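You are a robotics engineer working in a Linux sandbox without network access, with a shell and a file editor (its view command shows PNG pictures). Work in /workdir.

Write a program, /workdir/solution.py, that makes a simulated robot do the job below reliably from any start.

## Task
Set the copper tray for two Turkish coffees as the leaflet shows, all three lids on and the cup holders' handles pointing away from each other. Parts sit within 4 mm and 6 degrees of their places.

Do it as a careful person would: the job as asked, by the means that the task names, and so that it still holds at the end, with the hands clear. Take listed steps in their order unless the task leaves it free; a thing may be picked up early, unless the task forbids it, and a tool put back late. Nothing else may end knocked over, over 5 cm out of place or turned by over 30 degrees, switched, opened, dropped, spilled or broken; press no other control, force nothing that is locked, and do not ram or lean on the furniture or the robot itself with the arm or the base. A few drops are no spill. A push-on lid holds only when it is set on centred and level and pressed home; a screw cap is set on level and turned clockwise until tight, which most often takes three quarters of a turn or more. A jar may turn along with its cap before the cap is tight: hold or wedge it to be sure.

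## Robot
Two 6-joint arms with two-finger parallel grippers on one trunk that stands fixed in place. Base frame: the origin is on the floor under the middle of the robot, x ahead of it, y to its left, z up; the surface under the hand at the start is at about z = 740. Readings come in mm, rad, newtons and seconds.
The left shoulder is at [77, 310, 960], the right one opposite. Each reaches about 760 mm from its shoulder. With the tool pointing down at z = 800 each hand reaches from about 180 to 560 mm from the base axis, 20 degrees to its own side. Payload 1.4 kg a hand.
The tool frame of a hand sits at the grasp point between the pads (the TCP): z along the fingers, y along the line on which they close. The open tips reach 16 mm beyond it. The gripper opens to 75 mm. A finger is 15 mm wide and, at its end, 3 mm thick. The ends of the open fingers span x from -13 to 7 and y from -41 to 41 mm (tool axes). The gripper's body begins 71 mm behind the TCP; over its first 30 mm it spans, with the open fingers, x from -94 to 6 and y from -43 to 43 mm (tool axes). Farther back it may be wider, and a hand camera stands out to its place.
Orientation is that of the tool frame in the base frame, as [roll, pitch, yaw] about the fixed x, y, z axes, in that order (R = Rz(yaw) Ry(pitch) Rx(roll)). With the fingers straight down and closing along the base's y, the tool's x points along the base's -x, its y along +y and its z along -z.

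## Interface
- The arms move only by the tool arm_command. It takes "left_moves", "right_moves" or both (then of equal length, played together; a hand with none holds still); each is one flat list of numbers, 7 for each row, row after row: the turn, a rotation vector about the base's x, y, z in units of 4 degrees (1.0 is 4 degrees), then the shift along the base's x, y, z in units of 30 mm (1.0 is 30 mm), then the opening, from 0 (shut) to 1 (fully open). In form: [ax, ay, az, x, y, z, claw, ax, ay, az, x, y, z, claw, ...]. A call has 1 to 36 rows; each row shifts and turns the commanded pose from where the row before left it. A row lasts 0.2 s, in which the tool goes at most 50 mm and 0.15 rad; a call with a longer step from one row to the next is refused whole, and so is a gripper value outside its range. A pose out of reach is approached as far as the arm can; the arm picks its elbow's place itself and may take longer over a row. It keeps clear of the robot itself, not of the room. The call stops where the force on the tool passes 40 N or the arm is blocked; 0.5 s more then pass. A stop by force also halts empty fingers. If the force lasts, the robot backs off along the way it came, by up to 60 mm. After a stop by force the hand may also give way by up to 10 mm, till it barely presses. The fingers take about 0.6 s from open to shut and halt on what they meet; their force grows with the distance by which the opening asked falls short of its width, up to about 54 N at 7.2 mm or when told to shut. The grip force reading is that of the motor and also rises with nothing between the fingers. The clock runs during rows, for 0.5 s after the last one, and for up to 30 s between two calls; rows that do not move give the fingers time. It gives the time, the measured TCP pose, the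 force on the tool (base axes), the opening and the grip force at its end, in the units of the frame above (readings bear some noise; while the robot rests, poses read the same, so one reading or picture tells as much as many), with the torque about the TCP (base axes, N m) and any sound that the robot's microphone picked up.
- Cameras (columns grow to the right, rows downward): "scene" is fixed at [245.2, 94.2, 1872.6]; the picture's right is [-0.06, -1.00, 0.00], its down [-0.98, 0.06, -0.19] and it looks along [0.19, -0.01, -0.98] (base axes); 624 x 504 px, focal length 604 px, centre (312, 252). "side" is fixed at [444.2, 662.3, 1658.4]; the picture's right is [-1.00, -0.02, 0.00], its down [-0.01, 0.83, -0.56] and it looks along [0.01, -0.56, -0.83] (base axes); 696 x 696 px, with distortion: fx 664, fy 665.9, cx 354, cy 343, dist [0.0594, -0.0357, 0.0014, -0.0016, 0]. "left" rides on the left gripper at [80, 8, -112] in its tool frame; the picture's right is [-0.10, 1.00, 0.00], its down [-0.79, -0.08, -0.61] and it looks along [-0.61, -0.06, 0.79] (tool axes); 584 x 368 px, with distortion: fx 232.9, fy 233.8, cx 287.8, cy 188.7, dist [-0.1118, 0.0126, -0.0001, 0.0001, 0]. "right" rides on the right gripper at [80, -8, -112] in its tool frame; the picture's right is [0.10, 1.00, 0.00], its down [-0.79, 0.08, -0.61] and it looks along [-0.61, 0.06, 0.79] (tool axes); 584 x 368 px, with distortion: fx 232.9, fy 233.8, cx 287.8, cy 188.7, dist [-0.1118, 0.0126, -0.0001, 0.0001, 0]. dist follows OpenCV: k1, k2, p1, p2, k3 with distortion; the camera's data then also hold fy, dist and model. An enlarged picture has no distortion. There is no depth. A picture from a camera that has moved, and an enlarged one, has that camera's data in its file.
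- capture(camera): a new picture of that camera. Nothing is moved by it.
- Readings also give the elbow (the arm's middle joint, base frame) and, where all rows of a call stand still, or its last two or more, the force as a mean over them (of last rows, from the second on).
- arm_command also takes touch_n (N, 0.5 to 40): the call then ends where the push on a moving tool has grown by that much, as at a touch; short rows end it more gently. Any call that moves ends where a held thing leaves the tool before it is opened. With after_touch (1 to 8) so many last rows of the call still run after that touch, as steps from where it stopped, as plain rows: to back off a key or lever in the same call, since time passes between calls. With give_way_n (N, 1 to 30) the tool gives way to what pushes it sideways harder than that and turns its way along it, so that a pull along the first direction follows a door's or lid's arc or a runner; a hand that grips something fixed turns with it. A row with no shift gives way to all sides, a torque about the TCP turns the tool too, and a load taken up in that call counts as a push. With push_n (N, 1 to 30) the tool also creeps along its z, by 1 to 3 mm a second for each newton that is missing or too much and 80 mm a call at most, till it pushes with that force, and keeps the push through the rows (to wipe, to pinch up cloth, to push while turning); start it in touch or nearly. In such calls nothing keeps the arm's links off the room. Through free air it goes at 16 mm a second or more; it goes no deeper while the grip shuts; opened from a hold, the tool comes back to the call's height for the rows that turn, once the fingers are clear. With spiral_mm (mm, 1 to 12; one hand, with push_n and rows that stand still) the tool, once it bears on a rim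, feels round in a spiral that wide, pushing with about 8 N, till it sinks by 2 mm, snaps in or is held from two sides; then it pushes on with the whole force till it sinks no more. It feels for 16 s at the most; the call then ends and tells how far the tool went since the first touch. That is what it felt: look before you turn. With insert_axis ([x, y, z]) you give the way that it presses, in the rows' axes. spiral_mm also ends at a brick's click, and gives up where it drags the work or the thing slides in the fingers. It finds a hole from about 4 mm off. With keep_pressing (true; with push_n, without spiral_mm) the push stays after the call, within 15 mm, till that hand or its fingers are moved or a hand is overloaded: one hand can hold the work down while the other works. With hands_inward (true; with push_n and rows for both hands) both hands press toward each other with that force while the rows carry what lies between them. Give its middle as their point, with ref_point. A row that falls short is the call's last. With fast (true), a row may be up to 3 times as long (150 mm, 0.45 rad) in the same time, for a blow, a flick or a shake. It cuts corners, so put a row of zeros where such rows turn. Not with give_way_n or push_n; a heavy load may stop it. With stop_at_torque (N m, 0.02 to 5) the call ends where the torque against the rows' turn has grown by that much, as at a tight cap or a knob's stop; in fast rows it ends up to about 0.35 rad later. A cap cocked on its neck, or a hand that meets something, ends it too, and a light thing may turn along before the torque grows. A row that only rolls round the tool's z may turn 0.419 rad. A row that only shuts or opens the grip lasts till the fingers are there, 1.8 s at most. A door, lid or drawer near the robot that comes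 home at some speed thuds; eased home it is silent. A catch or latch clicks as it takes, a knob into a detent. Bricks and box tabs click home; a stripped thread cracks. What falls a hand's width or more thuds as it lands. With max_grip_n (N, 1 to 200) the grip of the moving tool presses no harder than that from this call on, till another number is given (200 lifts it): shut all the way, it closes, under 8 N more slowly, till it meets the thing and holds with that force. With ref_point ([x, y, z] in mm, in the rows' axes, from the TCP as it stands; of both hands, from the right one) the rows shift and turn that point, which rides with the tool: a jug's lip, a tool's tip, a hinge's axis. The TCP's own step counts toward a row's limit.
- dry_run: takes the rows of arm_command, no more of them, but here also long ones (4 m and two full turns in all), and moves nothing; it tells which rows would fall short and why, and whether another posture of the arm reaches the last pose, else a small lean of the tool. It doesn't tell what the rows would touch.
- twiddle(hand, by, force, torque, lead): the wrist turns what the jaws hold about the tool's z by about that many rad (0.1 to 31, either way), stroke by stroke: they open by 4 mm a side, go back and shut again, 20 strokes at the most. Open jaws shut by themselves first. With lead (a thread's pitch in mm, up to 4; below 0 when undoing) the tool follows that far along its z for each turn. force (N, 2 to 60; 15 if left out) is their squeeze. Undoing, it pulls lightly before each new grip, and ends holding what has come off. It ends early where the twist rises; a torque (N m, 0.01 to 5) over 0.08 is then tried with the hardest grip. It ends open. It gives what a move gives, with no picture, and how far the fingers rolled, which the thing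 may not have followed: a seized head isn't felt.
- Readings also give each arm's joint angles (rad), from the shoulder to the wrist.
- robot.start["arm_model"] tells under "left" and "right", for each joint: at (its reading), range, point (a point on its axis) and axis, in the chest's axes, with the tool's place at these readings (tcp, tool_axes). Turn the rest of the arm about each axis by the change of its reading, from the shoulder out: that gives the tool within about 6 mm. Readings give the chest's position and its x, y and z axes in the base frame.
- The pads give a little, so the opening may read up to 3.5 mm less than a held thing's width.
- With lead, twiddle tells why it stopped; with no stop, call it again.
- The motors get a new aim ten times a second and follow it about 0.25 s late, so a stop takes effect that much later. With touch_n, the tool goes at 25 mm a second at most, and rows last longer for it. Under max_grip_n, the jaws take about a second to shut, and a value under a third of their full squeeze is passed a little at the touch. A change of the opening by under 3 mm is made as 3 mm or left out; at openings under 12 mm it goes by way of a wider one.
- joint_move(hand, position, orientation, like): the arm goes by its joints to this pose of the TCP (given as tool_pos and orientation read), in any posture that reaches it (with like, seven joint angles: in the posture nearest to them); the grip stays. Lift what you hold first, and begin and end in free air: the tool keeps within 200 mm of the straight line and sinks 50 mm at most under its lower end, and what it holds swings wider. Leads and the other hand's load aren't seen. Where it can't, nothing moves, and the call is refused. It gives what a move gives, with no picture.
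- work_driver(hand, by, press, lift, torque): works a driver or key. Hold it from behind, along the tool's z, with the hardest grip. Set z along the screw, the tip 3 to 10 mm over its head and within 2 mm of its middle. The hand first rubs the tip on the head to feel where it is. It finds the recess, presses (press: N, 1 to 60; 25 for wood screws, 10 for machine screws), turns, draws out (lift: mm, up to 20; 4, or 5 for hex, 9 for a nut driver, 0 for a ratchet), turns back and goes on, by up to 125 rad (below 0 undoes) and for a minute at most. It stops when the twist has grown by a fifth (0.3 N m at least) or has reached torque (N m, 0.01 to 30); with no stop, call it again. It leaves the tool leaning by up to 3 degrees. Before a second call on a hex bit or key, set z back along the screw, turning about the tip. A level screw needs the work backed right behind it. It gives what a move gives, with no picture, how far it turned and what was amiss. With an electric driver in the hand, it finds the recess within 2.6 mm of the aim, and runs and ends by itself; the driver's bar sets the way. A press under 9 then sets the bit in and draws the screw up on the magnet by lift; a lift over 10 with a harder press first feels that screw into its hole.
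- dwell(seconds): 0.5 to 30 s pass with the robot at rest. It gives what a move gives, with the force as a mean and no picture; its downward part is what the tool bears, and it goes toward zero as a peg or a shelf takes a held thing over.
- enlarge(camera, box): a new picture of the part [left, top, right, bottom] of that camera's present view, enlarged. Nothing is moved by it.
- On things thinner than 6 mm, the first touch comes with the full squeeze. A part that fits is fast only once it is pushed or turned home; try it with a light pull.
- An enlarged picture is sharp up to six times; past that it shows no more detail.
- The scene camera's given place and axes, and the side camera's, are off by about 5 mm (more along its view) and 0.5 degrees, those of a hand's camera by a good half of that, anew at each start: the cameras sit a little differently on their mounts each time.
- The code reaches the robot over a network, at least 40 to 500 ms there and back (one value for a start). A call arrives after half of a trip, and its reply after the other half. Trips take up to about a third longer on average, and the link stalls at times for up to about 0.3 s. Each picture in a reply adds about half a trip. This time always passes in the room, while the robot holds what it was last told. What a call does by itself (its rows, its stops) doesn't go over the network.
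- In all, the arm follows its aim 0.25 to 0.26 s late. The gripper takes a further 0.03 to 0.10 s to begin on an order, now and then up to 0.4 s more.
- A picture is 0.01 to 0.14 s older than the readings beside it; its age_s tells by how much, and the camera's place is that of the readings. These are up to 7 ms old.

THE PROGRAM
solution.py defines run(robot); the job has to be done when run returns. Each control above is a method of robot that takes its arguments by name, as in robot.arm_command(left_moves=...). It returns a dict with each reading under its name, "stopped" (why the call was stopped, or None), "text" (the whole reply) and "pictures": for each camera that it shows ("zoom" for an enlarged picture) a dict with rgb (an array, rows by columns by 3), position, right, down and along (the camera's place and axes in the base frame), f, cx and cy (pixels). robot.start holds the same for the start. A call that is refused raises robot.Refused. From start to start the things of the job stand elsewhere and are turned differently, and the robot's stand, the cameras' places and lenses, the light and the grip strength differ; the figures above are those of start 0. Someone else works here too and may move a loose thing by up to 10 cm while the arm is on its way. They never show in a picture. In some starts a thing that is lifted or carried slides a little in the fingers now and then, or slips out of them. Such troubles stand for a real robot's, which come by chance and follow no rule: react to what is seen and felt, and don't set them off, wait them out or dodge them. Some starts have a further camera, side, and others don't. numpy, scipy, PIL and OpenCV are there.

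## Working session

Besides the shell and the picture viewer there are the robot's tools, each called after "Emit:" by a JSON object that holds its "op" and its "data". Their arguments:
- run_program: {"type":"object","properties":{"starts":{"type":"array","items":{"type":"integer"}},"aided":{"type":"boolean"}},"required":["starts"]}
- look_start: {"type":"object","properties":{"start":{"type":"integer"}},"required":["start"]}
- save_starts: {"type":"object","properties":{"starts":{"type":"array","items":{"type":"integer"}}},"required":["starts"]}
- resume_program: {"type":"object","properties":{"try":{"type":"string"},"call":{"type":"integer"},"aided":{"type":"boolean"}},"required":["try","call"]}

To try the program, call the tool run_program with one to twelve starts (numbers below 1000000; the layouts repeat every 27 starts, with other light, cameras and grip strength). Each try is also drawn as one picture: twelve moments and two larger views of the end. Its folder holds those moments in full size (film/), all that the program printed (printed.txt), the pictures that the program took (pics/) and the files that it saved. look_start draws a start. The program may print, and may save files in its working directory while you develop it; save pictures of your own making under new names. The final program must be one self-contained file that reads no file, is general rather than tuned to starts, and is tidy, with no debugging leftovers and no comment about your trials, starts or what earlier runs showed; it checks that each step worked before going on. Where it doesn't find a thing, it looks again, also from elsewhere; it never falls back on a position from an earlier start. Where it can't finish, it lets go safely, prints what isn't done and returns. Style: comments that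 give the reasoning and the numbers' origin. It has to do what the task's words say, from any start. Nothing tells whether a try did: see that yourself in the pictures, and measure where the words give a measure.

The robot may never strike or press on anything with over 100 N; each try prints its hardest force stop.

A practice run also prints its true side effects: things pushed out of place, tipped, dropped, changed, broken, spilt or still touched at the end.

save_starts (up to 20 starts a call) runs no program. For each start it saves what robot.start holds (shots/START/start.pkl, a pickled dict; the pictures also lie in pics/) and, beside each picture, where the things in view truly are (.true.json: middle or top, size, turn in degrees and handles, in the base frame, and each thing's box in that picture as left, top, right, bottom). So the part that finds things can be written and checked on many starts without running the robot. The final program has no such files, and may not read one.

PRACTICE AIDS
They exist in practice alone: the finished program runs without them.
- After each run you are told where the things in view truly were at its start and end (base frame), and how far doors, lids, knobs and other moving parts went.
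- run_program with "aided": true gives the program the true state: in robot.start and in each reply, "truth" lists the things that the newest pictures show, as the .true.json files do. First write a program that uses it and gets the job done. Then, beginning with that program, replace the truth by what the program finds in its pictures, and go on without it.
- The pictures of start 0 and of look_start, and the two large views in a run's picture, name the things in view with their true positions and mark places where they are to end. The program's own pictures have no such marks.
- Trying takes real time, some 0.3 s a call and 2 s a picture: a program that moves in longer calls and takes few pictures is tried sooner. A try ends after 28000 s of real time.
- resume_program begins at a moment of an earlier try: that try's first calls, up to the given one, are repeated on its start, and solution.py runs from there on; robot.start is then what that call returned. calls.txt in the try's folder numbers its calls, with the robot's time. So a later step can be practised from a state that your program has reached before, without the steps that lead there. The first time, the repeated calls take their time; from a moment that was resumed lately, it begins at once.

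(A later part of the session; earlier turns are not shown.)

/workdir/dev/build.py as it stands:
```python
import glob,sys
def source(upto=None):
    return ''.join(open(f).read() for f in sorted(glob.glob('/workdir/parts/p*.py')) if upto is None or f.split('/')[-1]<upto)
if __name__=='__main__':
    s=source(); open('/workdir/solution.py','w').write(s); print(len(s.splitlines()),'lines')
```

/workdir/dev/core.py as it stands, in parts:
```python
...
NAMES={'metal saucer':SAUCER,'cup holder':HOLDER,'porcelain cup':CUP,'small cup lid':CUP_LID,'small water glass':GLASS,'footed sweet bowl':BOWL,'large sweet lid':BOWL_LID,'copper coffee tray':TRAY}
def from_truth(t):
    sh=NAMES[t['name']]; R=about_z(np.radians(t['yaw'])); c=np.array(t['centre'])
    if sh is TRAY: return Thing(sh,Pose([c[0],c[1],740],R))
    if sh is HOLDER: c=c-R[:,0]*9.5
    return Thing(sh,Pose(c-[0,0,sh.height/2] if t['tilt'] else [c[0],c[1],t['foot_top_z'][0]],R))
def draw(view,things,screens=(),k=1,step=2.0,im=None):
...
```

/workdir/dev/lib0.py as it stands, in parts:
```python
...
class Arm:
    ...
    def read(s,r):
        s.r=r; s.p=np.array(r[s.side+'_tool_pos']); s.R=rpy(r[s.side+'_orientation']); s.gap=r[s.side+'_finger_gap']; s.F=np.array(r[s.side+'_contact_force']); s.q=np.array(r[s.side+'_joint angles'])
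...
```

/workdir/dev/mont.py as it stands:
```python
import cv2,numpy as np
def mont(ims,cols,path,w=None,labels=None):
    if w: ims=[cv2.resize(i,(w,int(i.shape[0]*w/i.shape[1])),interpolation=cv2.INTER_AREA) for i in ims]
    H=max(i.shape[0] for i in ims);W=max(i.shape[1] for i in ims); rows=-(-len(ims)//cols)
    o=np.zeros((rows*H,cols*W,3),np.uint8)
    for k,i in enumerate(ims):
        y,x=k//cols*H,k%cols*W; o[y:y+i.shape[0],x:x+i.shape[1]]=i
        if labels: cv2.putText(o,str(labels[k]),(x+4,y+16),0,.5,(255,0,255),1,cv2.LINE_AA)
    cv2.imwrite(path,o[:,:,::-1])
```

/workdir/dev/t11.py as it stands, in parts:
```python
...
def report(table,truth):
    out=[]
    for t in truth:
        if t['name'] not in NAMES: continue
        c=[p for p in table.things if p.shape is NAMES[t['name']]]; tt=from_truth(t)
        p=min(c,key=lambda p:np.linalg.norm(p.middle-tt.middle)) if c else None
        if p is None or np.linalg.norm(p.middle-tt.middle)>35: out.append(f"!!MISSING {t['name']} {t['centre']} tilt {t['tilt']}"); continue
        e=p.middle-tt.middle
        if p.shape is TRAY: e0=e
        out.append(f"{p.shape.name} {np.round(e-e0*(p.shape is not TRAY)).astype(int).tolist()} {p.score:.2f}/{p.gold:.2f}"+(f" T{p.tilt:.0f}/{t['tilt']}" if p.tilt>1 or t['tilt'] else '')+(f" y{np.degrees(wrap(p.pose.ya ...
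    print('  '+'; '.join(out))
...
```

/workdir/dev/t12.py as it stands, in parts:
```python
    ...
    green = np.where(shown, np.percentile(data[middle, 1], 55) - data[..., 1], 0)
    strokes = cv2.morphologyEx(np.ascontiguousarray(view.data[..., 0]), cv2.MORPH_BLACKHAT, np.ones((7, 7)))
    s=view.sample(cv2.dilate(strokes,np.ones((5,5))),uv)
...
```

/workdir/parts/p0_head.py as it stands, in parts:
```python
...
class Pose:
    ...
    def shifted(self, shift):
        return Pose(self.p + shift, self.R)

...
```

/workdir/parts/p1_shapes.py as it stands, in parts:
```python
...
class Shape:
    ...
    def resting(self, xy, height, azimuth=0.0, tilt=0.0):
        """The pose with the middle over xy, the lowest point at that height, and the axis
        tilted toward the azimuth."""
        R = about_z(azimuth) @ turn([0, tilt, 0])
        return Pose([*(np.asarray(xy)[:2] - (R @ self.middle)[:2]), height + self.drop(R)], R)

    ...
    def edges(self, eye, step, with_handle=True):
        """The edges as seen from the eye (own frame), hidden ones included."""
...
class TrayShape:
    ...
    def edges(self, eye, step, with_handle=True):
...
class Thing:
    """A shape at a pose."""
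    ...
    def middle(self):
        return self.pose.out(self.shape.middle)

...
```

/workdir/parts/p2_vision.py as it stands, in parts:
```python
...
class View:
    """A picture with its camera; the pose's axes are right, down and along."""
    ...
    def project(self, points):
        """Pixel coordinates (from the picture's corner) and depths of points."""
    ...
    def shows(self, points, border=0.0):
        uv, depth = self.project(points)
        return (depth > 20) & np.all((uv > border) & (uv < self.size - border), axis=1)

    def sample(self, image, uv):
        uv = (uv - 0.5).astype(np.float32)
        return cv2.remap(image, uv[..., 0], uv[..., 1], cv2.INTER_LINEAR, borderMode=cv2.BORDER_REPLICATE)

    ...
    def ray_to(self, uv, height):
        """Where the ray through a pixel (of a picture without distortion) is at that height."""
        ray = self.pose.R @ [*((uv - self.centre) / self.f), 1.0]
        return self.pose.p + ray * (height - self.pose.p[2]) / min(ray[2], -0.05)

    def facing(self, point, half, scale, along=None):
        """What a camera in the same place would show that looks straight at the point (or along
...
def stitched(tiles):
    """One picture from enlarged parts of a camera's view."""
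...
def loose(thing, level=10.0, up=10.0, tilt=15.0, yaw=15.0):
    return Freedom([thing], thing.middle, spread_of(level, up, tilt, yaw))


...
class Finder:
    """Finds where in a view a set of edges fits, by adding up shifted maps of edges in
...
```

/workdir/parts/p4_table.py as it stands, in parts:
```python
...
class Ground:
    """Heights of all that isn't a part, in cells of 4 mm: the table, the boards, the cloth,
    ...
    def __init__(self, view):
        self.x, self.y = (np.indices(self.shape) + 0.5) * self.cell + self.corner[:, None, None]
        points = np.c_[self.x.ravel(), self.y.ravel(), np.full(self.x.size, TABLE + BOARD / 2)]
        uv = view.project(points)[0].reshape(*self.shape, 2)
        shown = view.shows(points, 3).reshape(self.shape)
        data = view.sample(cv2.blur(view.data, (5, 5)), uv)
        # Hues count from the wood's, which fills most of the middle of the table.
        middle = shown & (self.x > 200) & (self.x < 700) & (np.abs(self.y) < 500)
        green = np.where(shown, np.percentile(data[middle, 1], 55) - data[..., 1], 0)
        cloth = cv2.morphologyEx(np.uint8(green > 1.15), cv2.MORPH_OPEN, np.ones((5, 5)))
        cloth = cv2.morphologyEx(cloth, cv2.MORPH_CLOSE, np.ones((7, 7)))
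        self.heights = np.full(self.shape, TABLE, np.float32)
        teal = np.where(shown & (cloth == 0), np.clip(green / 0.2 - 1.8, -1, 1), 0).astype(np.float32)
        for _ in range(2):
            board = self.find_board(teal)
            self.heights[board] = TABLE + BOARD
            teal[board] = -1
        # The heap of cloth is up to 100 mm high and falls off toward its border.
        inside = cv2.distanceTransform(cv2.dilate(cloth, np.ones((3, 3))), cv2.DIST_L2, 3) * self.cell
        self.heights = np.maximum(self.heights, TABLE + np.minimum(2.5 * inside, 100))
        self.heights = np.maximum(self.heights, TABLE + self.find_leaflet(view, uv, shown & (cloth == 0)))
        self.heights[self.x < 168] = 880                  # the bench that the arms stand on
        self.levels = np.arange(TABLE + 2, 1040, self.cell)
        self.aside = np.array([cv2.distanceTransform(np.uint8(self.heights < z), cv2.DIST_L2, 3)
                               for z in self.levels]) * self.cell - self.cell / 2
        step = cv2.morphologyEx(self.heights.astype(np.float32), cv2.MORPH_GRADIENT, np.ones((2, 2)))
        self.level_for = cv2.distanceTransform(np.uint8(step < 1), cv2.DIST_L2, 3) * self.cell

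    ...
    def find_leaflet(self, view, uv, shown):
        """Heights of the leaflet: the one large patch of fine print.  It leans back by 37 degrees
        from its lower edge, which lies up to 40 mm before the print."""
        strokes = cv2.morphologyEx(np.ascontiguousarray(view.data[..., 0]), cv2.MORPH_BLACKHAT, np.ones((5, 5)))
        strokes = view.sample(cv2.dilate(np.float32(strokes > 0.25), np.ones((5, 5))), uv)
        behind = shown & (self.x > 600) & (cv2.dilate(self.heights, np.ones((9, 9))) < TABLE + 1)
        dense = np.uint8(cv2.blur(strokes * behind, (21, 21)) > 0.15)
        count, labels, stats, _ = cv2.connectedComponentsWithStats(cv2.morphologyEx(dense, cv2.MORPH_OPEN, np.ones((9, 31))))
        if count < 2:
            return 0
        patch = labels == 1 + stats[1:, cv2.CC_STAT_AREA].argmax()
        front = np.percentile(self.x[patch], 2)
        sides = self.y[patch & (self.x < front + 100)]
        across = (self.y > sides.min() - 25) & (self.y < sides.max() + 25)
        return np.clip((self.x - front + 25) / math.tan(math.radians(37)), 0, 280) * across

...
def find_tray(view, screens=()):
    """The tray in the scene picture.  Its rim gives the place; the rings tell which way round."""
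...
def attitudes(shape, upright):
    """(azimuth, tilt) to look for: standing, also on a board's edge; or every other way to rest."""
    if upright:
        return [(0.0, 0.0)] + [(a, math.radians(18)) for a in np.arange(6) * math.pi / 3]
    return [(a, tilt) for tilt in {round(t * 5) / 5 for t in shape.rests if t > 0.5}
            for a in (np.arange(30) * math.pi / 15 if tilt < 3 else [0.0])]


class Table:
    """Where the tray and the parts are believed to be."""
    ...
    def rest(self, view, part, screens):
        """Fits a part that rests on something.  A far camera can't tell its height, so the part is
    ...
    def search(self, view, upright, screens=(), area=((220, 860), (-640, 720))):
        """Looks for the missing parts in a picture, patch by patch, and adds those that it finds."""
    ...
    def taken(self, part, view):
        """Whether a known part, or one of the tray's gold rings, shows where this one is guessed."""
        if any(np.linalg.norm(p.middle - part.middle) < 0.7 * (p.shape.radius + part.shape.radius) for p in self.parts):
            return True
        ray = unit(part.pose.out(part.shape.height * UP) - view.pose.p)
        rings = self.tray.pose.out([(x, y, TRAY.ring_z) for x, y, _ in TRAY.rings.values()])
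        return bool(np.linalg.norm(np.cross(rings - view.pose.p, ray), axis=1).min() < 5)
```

View /workdir/pics/a.png

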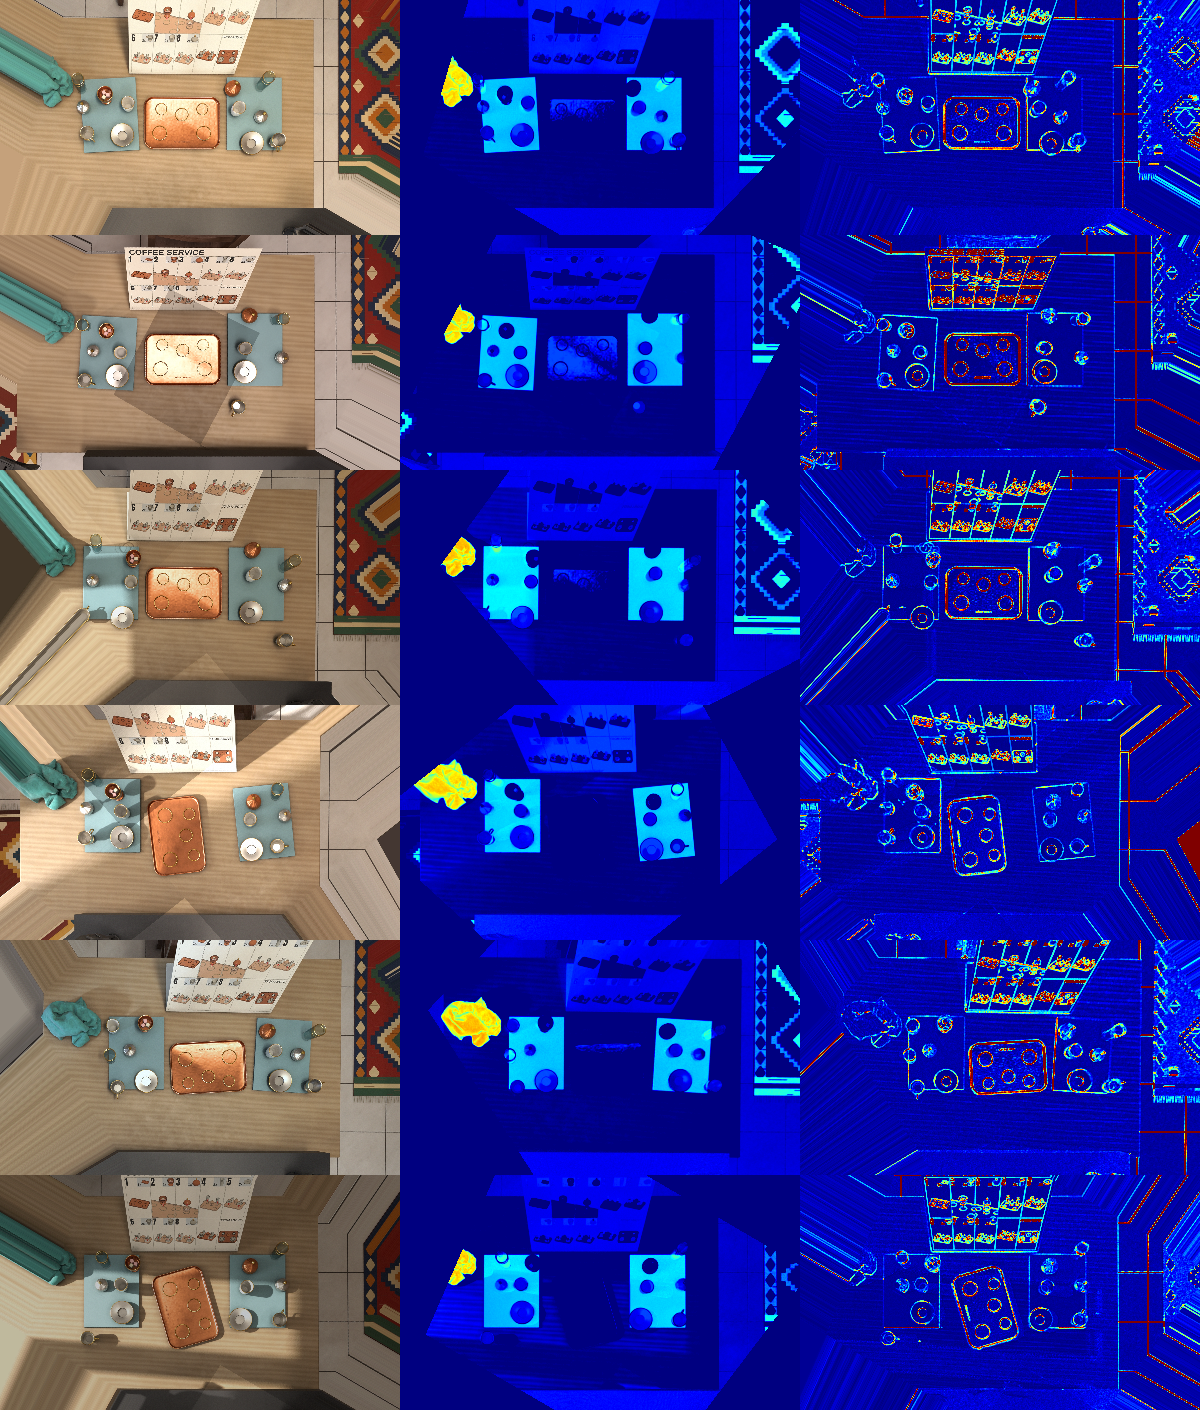

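```bash
cd /workdir && python - <<'E'
s=open('parts/p4_table.py').read()
s=s.replace("""        cloth = cv2.morphologyEx(np.uint8(green > 1.15), cv2.MORPH_OPEN, np.ones((5, 5)))
        cloth = cv2.morphologyEx(cloth, cv2.MORPH_CLOSE, np.ones((7, 7)))
""","""        # The boards are 0.5 greener than it, the cloth about 1; it may go on outside the picture.
        cloth = cv2.morphologyEx(np.uint8(green > 0.76), cv2.MORPH_OPEN, np.ones((7, 7)))
        cloth = cv2.morphologyEx(cloth, cv2.MORPH_CLOSE, np.ones((7, 7)))
        cloth |= cv2.dilate(cloth, np.ones((21, 21))) & np.uint8(~shown)
""")
s=s.replace("cv2.MORPH_BLACKHAT, np.ones((5, 5)))","cv2.MORPH_BLACKHAT, np.ones((7, 7)))")
s=s.replace("np.float32(strokes > 0.25), np.ones((5, 5))), uv)","np.float32(strokes > 0.2), np.ones((5, 5))), uv)")
s=s.replace("""np.array([cv2.distanceTransform(np.uint8(self.heights < z), cv2.DIST_L2, 3)
                               for z in self.levels]) * self.cell - self.cell / 2""","""np.array([cv2.distanceTransform(np.uint8(self.heights < z), cv2.DIST_L2, 3).clip(0, 99)
                               for z in self.levels]) * self.cell - self.cell / 2""")
open('parts/p4_table.py','w').write(s)
E
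cd dev && cat > t13.py <<'E'
from core import *
ims=[];R=[]
for d in sorted(glob.glob('/workdir/runs/00[67]_start*')):
    o=pickle.load(open(d+'/out.pkl','rb')); v=View(stitched(o['tiles'])); g=Ground(v)
    table=Table(g,find_tray(v)); T=[];
    def accept(view,guesses,screens):
        tried=[]
        for s, part in sorted(guesses, key=lambda guess: -guess[0]):
            same = [t for t in tried if t.shape is part.shape]
            if (len(same) < 14 and not table.taken(part, view) and sum(np.linalg.norm(t.middle - part.middle) < 20 for t in same) < 3):
                part.first=s; part.t0=part.tilt
                table.rest(view, part, table.parts + screens); tried.append(part)
        T.extend(tried)
    table.accept=accept; table.search(v,True)
    tr=[from_truth(t) for t in o['truth2'] if t['name'] in NAMES]; e0=table.tray.middle-tr[0].middle
    print(d[-7:])
    for t in tr[1:]:
        c=[p for p in T if p.shape is t.shape and np.linalg.norm(p.middle-t.middle-e0)<12]
        w=[p for p in T if p.shape is not t.shape and np.linalg.norm(p.middle-t.middle-e0)<25]
        f=lambda p:f'{p.first:.2f}>{p.score:.2f}/{p.gold:.2f}'+(f'T{p.t0:.0f}>{p.tilt:.0f}' if p.t0>1 or p.tilt>1 else '')
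        b=max(w,key=lambda p:p.score+p.gold) if w else None
        if not c or max(min(p.score,p.gold) for p in c)<.6 or (b and b.score+b.gold>max(p.score+p.gold for p in c)-.3): print('  ',t.shape.name,*[f(p) for p in c],'| wrong',b and (b.shape.name,f(b)))
    fp=[p for p in T if min(np.linalg.norm(p.middle-t.middle-e0) for t in tr[1:])>25]
    print('   false',[(p.shape.name,f(p),p.middle[:2].round().tolist()) for p in sorted(fp,key=lambda p:-p.score-p.gold)[:2]])
    P=np.c_[g.x.ravel(),g.y.ravel(),0*g.x.ravel()+744]; im=v.sample(v.rgb,v.project(P)[0].reshape(*g.shape,2))
    for z,c in ((744,(255,0,0)),(760,(0,0,255))): cv2.drawContours(im,cv2.findContours(np.uint8(g.heights>z),cv2.RETR_LIST,cv2.CHAIN_APPROX_NONE)[0],-1,c,1)
    ims.append(im[::-1,::-1])
mont(ims,4,'/workdir/pics/a.png')
E
python t13.py
```

```text
_start0
   holder 0.43>0.53/0.54T0>2 0.39>0.53/0.57T18>6 0.38>0.50/0.55T18>13 | wrong ('cup', '0.40>0.48/0.38T0>6')
   cup lid 0.56>0.76/0.88 0.44>0.77/0.88 0.41>0.46/0.77T18>20 | wrong ('bowl lid', '0.40>0.48/0.86T0>3')
   glass 0.46>0.62/0.51T0>6 0.43>0.65/0.51 | wrong ('cup', '0.40>0.45/0.41T0>5')
   holder 0.49>0.72/0.74 0.45>0.71/0.74 0.40>0.69/0.72T18>2 | wrong ('cup', '0.47>0.60/0.62T0>17')
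   glass | wrong None
   bowl 0.48>0.66/0.52 0.42>0.58/0.48T18>27 0.40>0.59/0.52T18>5 | wrong ('bowl lid', '0.36>0.67/0.23T18>19')
   bowl lid 0.54>0.80/0.64 0.54>0.80/0.64 0.44>0.56/0.34T18>14 | wrong ('cup lid', '0.40>0.58/0.69T18>14')
   false [('glass', '0.37>0.69/0.70T18>8', [371.0, 21.0]), ('holder', '0.39>0.57/0.76T18>2', [532.0, 117.0])]
_start1
   holder | wrong ('saucer', '0.19>0.28/0.20T18>25')
   cup lid 0.56>0.71/0.73 0.56>0.71/0.73 0.44>0.70/0.73T18>0 | wrong ('bowl lid', '0.39>0.46/0.73T18>16')
   glass 0.48>0.68/0.58 0.44>0.67/0.58 | wrong None
   cup 0.62>0.64/0.59T18>16 0.62>0.64/0.60T18>13 0.62>0.63/0.59T18>16 | wrong ('glass', '0.40>0.54/0.51T18>20')
   glass 0.47>0.60/0.49T0>6 0.44>0.67/0.58 | wrong ('cup', '0.47>0.38/0.30T18>22')
   bowl 0.48>0.57/0.40 0.38>0.44/0.38T18>11 0.35>0.56/0.40 | wrong ('holder', '0.42>0.47/0.36')
   bowl lid 0.46>0.75/0.69T18>12 0.38>0.47/0.70T18>17 0.38>0.75/0.69T0>12 | wrong ('cup lid', '0.42>0.64/0.68T18>17')
   false [('holder', '0.40>0.56/0.77T18>6', [412.0, 26.0]), ('holder', '0.40>0.57/0.75T18>6', [413.0, 24.0])]
_start3
   holder 0.39>0.53/0.53 0.38>0.53/0.52T18>0 0.37>0.40/0.37T18>11 | wrong ('cup', '0.48>0.61/0.63T18>21')
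   holder 0.49>0.72/0.72 0.40>0.47/0.31T18>23 0.39>0.46/0.37T18>24 | wrong ('cup', '0.48>0.63/0.56T0>11')
   glass 0.51>0.66/0.57 0.46>0.66/0.57 0.42>0.50/0.38T18>13 | wrong None
   bowl 0.40>0.44/0.40T18>13 0.38>0.44/0.46T18>11 0.37>0.53/0.29 | wrong ('holder', '0.39>0.51/0.44T18>17')
   bowl lid 0.56>0.77/0.61T0>3 0.55>0.77/0.60T0>3 0.40>0.44/0.52T18>10 | wrong ('cup lid', '0.45>0.56/0.62')
   false [('cup', '0.46>0.62/0.57T18>10', [470.0, 155.0]), ('holder', '0.40>0.51/0.63T18>14', [470.0, -16.0])]
_start9
   holder 0.38>0.50/0.42 0.38>0.52/0.60T18>13 0.36>0.54/0.42T18>4 | wrong ('bowl', '0.30>0.44/0.13')
   glass 0.44>0.62/0.47 0.42>0.43/0.47T18>12 0.42>0.62/0.47 | wrong ('cup', '0.40>0.45/0.47T18>11')
   holder 0.45>0.58/0.58T18>19 0.36>0.48/0.38T18>4 | wrong ('cup', '0.40>0.48/0.50T18>18')
   cup lid 0.55>0.77/0.80 0.53>0.77/0.80 0.45>0.77/0.80T18>0 | wrong ('bowl lid', '0.37>0.44/0.84T18>19')
   glass | wrong None
   bowl 0.43>0.48/0.27 0.37>0.42/0.27T18>23 0.34>0.43/0.45T18>11 | wrong ('holder', '0.37>0.55/0.47T18>28')
   bowl lid 0.53>0.75/0.72T18>11 0.48>0.76/0.71T18>11 0.45>0.75/0.70T18>11 | wrong ('cup lid', '0.43>0.62/0.74T0>7')
   false [('glass', '0.35>0.67/0.65T18>15', [477.0, 110.0]), ('holder', '0.37>0.57/0.73T18>4', [570.0, 47.0])]
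start10
   holder 0.39>0.52/0.53 0.36>0.40/0.35T18>12 0.33>0.37/0.26T18>14 | wrong ('cup', '0.42>0.51/0.32')
   cup lid 0.56>0.77/0.81 0.44>0.54/0.75T18>14 0.43>0.56/0.77T18>13 | wrong ('bowl lid', '0.43>0.50/0.79T0>2')
   glass 0.41>0.54/0.42T0>7 0.37>0.57/0.42 | wrong ('cup', '0.38>0.47/0.44T0>7')
   holder 0.40>0.60/0.48 | wrong ('bowl lid', '0.36>0.39/0.00T18>28')
   cup lid 0.57>0.77/0.81 0.55>0.77/0.81 0.45>0.67/0.76T18>11 | wrong ('bowl lid', '0.37>0.53/0.84T18>18')
   glass 0.45>0.65/0.54 0.43>0.65/0.54 0.39>0.49/0.37T18>12 | wrong None
   bowl 0.46>0.66/0.48 0.45>0.66/0.48 0.38>0.65/0.47T18>0 | wrong ('bowl lid', '0.37>0.60/0.23T18>14')
   bowl lid 0.56>0.87/0.77T0>1 0.54>0.87/0.77T0>1 0.43>0.57/0.72T18>14 | wrong ('cup lid', '0.47>0.67/0.75T0>5')
   false [('holder', '0.36>0.52/0.56T18>4', [453.0, 163.0]), ('cup', '0.42>0.59/0.48T18>14', [454.0, 162.0])]
start16
   holder 0.50>0.59/0.62 0.44>0.59/0.62 0.43>0.59/0.62T18>0 | wrong ('cup', '0.47>0.47/0.41T18>12')
   holder 0.47>0.65/0.62 0.38>0.65/0.62 | wrong ('cup', '0.44>0.57/0.53T18>19')
   cup lid 0.56>0.80/0.81 0.52>0.69/0.76T18>12 0.50>0.80/0.81 | wrong ('bowl lid', '0.37>0.46/0.86T18>17')
   glass 0.45>0.68/0.56 0.43>0.68/0.56 | wrong None
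   bowl lid 0.56>0.83/0.68T0>2 0.55>0.83/0.68T0>2 0.39>0.56/0.70T18>9 | wrong ('cup lid', '0.43>0.62/0.66T0>4')
   false [('glass', '0.43>0.68/0.69T18>6', [562.0, 153.0]), ('glass', '0.36>0.47/0.54T18>11', [564.0, 158.0])]
start22
   holder | wrong ('bowl', '0.31>0.54/0.26T18>19')
   glass 0.42>0.67/0.54 | wrong ('cup', '0.38>0.47/0.47T18>5')
   holder 0.39>0.62/0.51 | wrong ('cup', '0.39>0.56/0.41T18>13')
   glass 0.46>0.64/0.51 0.42>0.64/0.51 0.39>0.50/0.36T18>15 | wrong None
   bowl lid 0.52>0.84/0.70 0.46>0.49/0.41T18>21 0.45>0.84/0.69 | wrong ('cup lid', '0.42>0.66/0.70T18>6')
   false [('holder', '0.36>0.54/0.67T18>5', [458.0, 164.0]), ('holder', '0.37>0.53/0.67T18>5', [456.0, 161.0])]
start29
   saucer 0.52>0.59/0.55 0.37>0.59/0.55T18>0 0.36>0.59/0.55T18>0 | wrong None
   holder 0.38>0.56/0.49 | wrong ('cup', '0.41>0.46/0.25')
   glass 0.41>0.60/0.50 | wrong None
   cup lid 0.53>0.69/0.77T0>1 0.49>0.69/0.77T0>1 0.47>0.61/0.86T18>12 | wrong ('bowl lid', '0.41>0.47/0.73T0>3')
   glass 0.54>0.54/0.52T18>16 0.53>0.54/0.51T18>15 0.51>0.65/0.56 | wrong ('cup', '0.43>0.51/0.55T18>27')
   bowl 0.49>0.68/0.54 0.46>0.68/0.54 0.40>0.45/0.36T18>8 | wrong ('holder', '0.36>0.54/0.43T18>17')
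   bowl lid 0.55>0.81/0.62 0.53>0.81/0.62 0.39>0.53/0.27T18>17 | wrong ('cup lid', '0.42>0.58/0.69T18>13')
   false [('glass', '0.37>0.67/0.66T18>15', [469.0, 44.0]), ('glass', '0.34>0.67/0.66T18>15', [469.0, 44.0])]
start34
   glass 0.59>0.54/0.51 0.50>0.54/0.51 | wrong ('cup', '0.44>0.48/0.48T18>13')
   holder 0.40>0.64/0.53T0>2 | wrong None
   glass 0.45>0.64/0.50 0.39>0.51/0.41T18>13 | wrong None
   bowl 0.48>0.53/0.42T18>13 0.48>0.65/0.51 0.45>0.55/0.50T18>15 | wrong ('bowl lid', '0.36>0.68/0.31T18>15')
   bowl lid 0.58>0.82/0.72 0.55>0.82/0.72 0.44>0.58/0.68T18>7 | wrong ('cup lid', '0.42>0.62/0.72T18>0')
   false [('glass', '0.32>0.65/0.64T18>20', [444.0, -19.0]), ('holder', '0.37>0.59/0.69T18>6', [511.0, 66.0])]
start45
   holder 0.41>0.56/0.62T18>9 0.40>0.50/0.52 0.40>0.50/0.52 | wrong ('cup', '0.42>0.43/0.37T18>8')
   glass 0.49>0.66/0.60 | wrong None
   holder 0.47>0.63/0.70 0.45>0.64/0.70 0.43>0.50/0.49T18>12 | wrong ('cup', '0.48>0.58/0.60T18>17')
   glass 0.46>0.56/0.45T0>6 0.45>0.62/0.48T0>1 | wrong ('cup', '0.43>0.50/0.48T0>7')
   bowl 0.52>0.69/0.60T0>2 0.47>0.68/0.60T0>2 0.46>0.52/0.50T18>10 | wrong ('holder', '0.39>0.55/0.47T18>23')
   bowl lid 0.53>0.76/0.53 0.53>0.76/0.53 0.44>0.61/0.36T18>11 | wrong ('cup lid', '0.40>0.51/0.58T18>15')
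   false [('glass', '0.42>0.59/0.59T18>12', [402.0, -13.0]), ('holder', '0.39>0.48/0.56T18>8', [532.0, 118.0])]
```

View /workdir/pics/a.png

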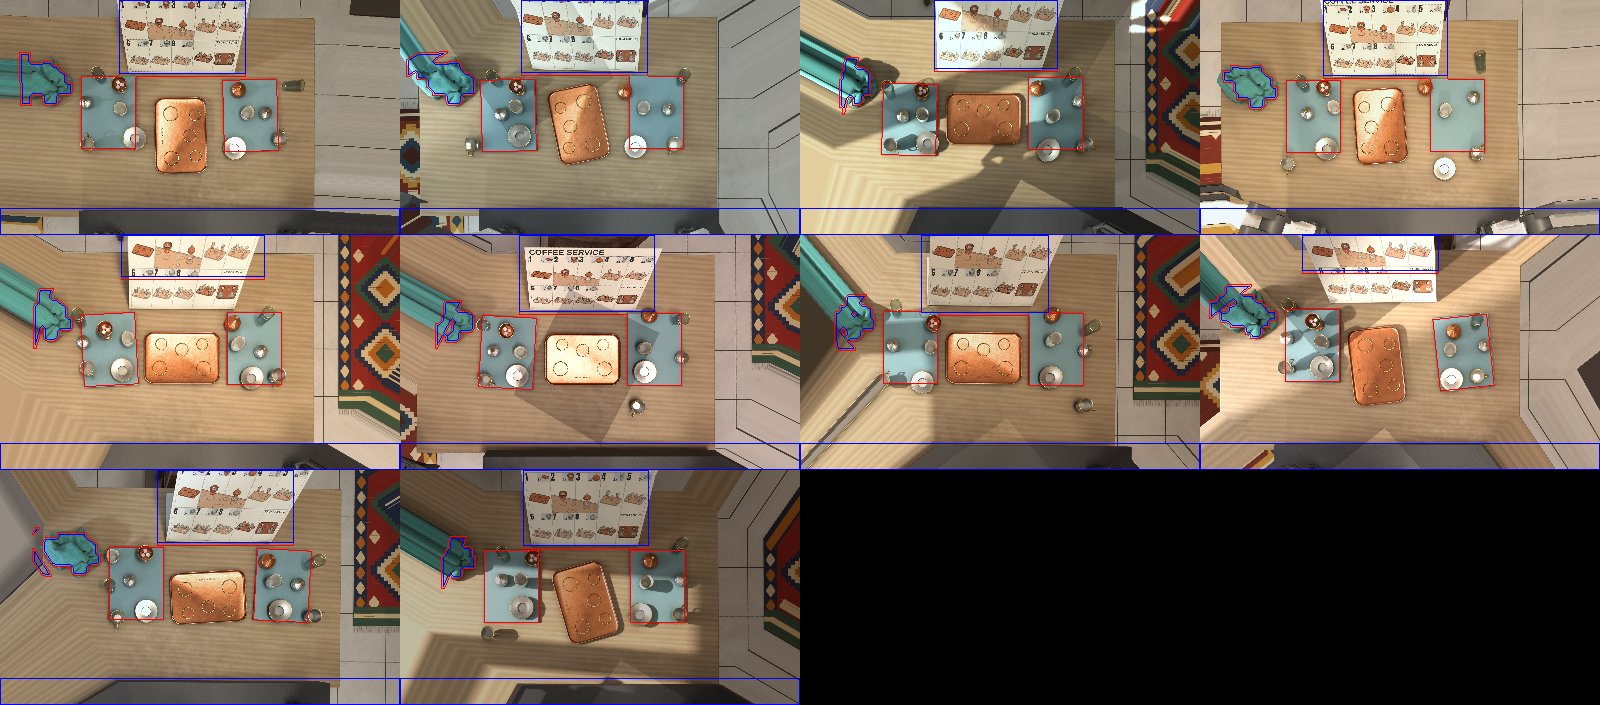

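```bash
cd /workdir/dev && cat > t14.py <<'E'
from core import *
ims=[];R=[]
for d in sorted(glob.glob('/workdir/runs/00[67]_start*')):
    o=pickle.load(open(d+'/out.pkl','rb')); v=View(stitched(o['tiles'])); g=Ground(v)
    table=Table(g,find_tray(v))
    tr=[from_truth(t) for t in o['truth2'] if t['name'] in NAMES]; e0=table.tray.middle-tr[0].middle; e0[2]=0
    line=[]
    for e in o['zooms']:
        t,z=e[0],e[-1]
        if t['name'] not in NAMES or 'tray' in t['name'] or t['tilt']>40: continue
        tt=from_truth(t); zv=View(z); res={}
        if not zv.shows(tt.middle,20)[0]: continue
        finder=Finder(zv.facing(tt.middle+e0,70,1.0))
        for shape in PARTS:
            best=None
            for az,tilt in attitudes(shape,True):
                pose=shape.resting(tt.middle+e0,744,az,tilt); h=pose.out(shape.middle)[2]; pose=pose.shifted(tt.middle+e0-pose.out(shape.middle))
                s,shift=finder.best(Thing(shape,pose).edges(zv.pose.p,4.,with_handle=False),54)[0]
                p=Thing(shape,pose.shifted(finder.view.ray_to(finder.view.size/2+shift,h)-tt.middle-e0)); p.first=s
                res.setdefault(shape,[]).append(p)
            c=res[shape][:1]+sorted(res[shape][1:],key=lambda p:-p.first)[:2]
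            for p in c: table.rest(zv,p,[]); fit([zv],[p],[loose(p,2,.2,.2 if p.flat else 3)],[1.5,1],with_handle=False,step=2)
            res[shape]=max(c,key=lambda p:p.score+p.gold)
        r=res.pop(tt.shape); w=max(res.values(),key=lambda p:p.score+p.gold)
        f=lambda p:f'{p.shape.name} {p.score:.2f}/{p.gold:.2f}'+(f'T{p.tilt:.0f}' if p.tilt>1 else '')
        R.append((tt.shape.name,r.score,r.gold,w.score,w.gold))
        if r.score+r.gold<w.score+w.gold+.25 or r.score<.6: line.append(f(r)+f"({t['tilt']}) vs "+f(w)); ims.append(draw(zv,[r],step=4)[100:400,160:460])
    print(d[-7:],'; '.join(line))
for sh in PARTS:
    a=np.array([r[1:] for r in R if r[0]==sh.name]); print(sh.name,'min',a.min(0)[:2],'med',np.median(a,0),'max wrong',a.max(0)[2:])
mont(ims[:24],6,'/workdir/pics/a.png')
E
python -c "
import pickle
o=pickle.load(open('/workdir/runs/007_start10/out.pkl','rb'));print([type(x) for x in o['zooms'][0]], o['zooms'][1][-1]['f'],o['zooms'][1][-1]['rgb'].shape)"; time python t14.py
```

```text
Traceback (most recent call last):
  File "<string>", line 3, in <module>
    o=pickle.load(open('/workdir/runs/007_start10/out.pkl','rb'));print([type(x) for x in o['zooms'][0]], o['zooms'][1][-1]['f'],o['zooms'][1][-1]['rgb'].shape)
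                                                                                                          ~~~~~~~~~~~~~~~~~^^^^^
KeyError: 'f'
Traceback (most recent call last):
  File "/workdir/dev/t14.py", line 10, in <module>
    if t['name'] not in NAMES or 'tray' in t['name'] or t['tilt']>40: continue
       ~^^^^^^^^
KeyError: 'name'

real	0m2.764s
user	0m2.593s
sys	0m0.268s
```

View /workdir/pics/a.png

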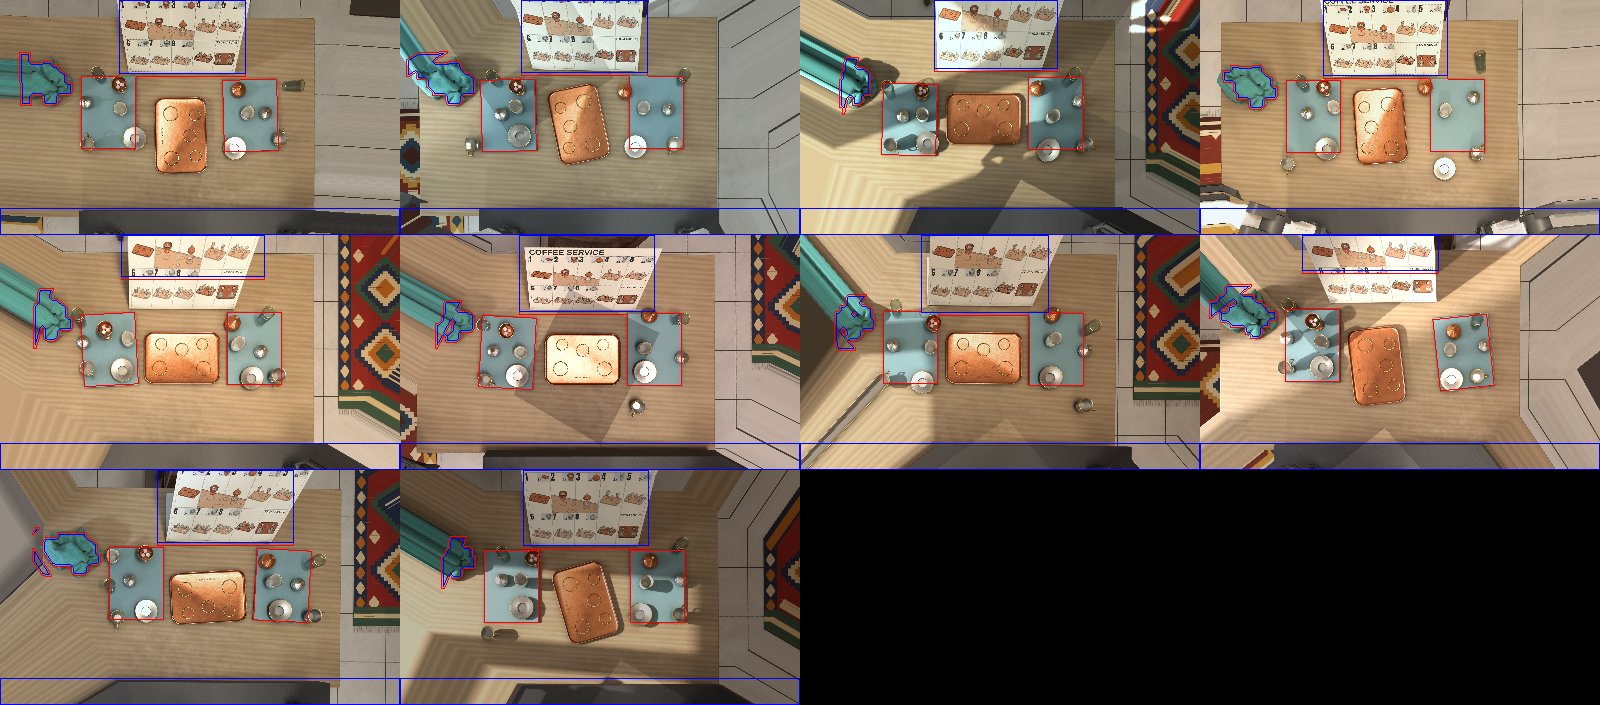

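```bash
cd /workdir/dev && python -c "
import pickle,glob
for d in ['006_start0','007_start10']:
  o=pickle.load(open('/workdir/runs/'+d+'/out.pkl','rb'));print([list(x)[:4] if isinstance(x,dict) else type(x) for x in o['zooms'][1]], o['zooms'][1][0]['f'])"; sed -i 's/t,z=e\[0\],e\[-1\]/z,t=e[0],e[1]/' t14.py; time python t14.py
```

```text
[['position', 'right', 'down', 'along'], ['name', 'centre', 'size', 'yaw']] 3802.7
[['position', 'right', 'down', 'along'], ['name', 'centre', 'size', 'yaw']] 3398.7
_start0 
_start1 bowl lid 0.80/0.78T11(11) vs cup lid 0.60/0.74T16
_start3 holder 0.59/0.66(0) vs cup 0.53/0.54T15; bowl lid 0.77/0.53T1(0) vs cup lid 0.51/0.55T5
_start9 holder 0.57/0.56(0) vs cup 0.53/0.32; bowl lid 0.78/0.76T11(10) vs cup lid 0.60/0.75T13
start10 holder 0.58/0.63(0) vs cup 0.47/0.35T24; bowl lid 0.82/0.63T2(0) vs cup lid 0.60/0.65T11
start16 
start22 
start29 glass 0.65/0.59(0) vs cup 0.51/0.59T11; holder 0.51/0.80T8(0) vs bowl 0.33/0.43T14
start34 holder 0.59/0.82T3(0) vs cup 0.50/0.35T16
start45 holder 0.55/0.62(0) vs cup 0.51/0.29; glass 0.68/0.61(0) vs cup 0.51/0.53T8; bowl lid 0.82/0.66(0) vs cup lid 0.55/0.69
bowl min [0.67 0.5 ] med [0.76 0.65 0.53 0.4 ] max wrong [0.65 0.49]
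bowl lid min [0.77 0.53] med [0.82 0.66 0.55 0.68] max wrong [0.6  0.75]
glass min [0.62 0.53] med [0.71 0.64 0.45 0.44] max wrong [0.6  0.59]
saucer min [0.61 0.55] med [0.86 0.84 0.31 0.14] max wrong [0.42 0.26]
holder min [0.51 0.56] med [0.66 0.73 0.51 0.43] max wrong [0.57 0.54]
cup min [0.74 0.65] med [0.88 0.87 0.46 0.41] max wrong [0.59 0.47]
cup lid min [0.7  0.68] med [0.76 0.86 0.41 0.85] max wrong [0.49 0.9 ]
real	1m42.711s
user	1m41.104s
sys	0m0.858s
```

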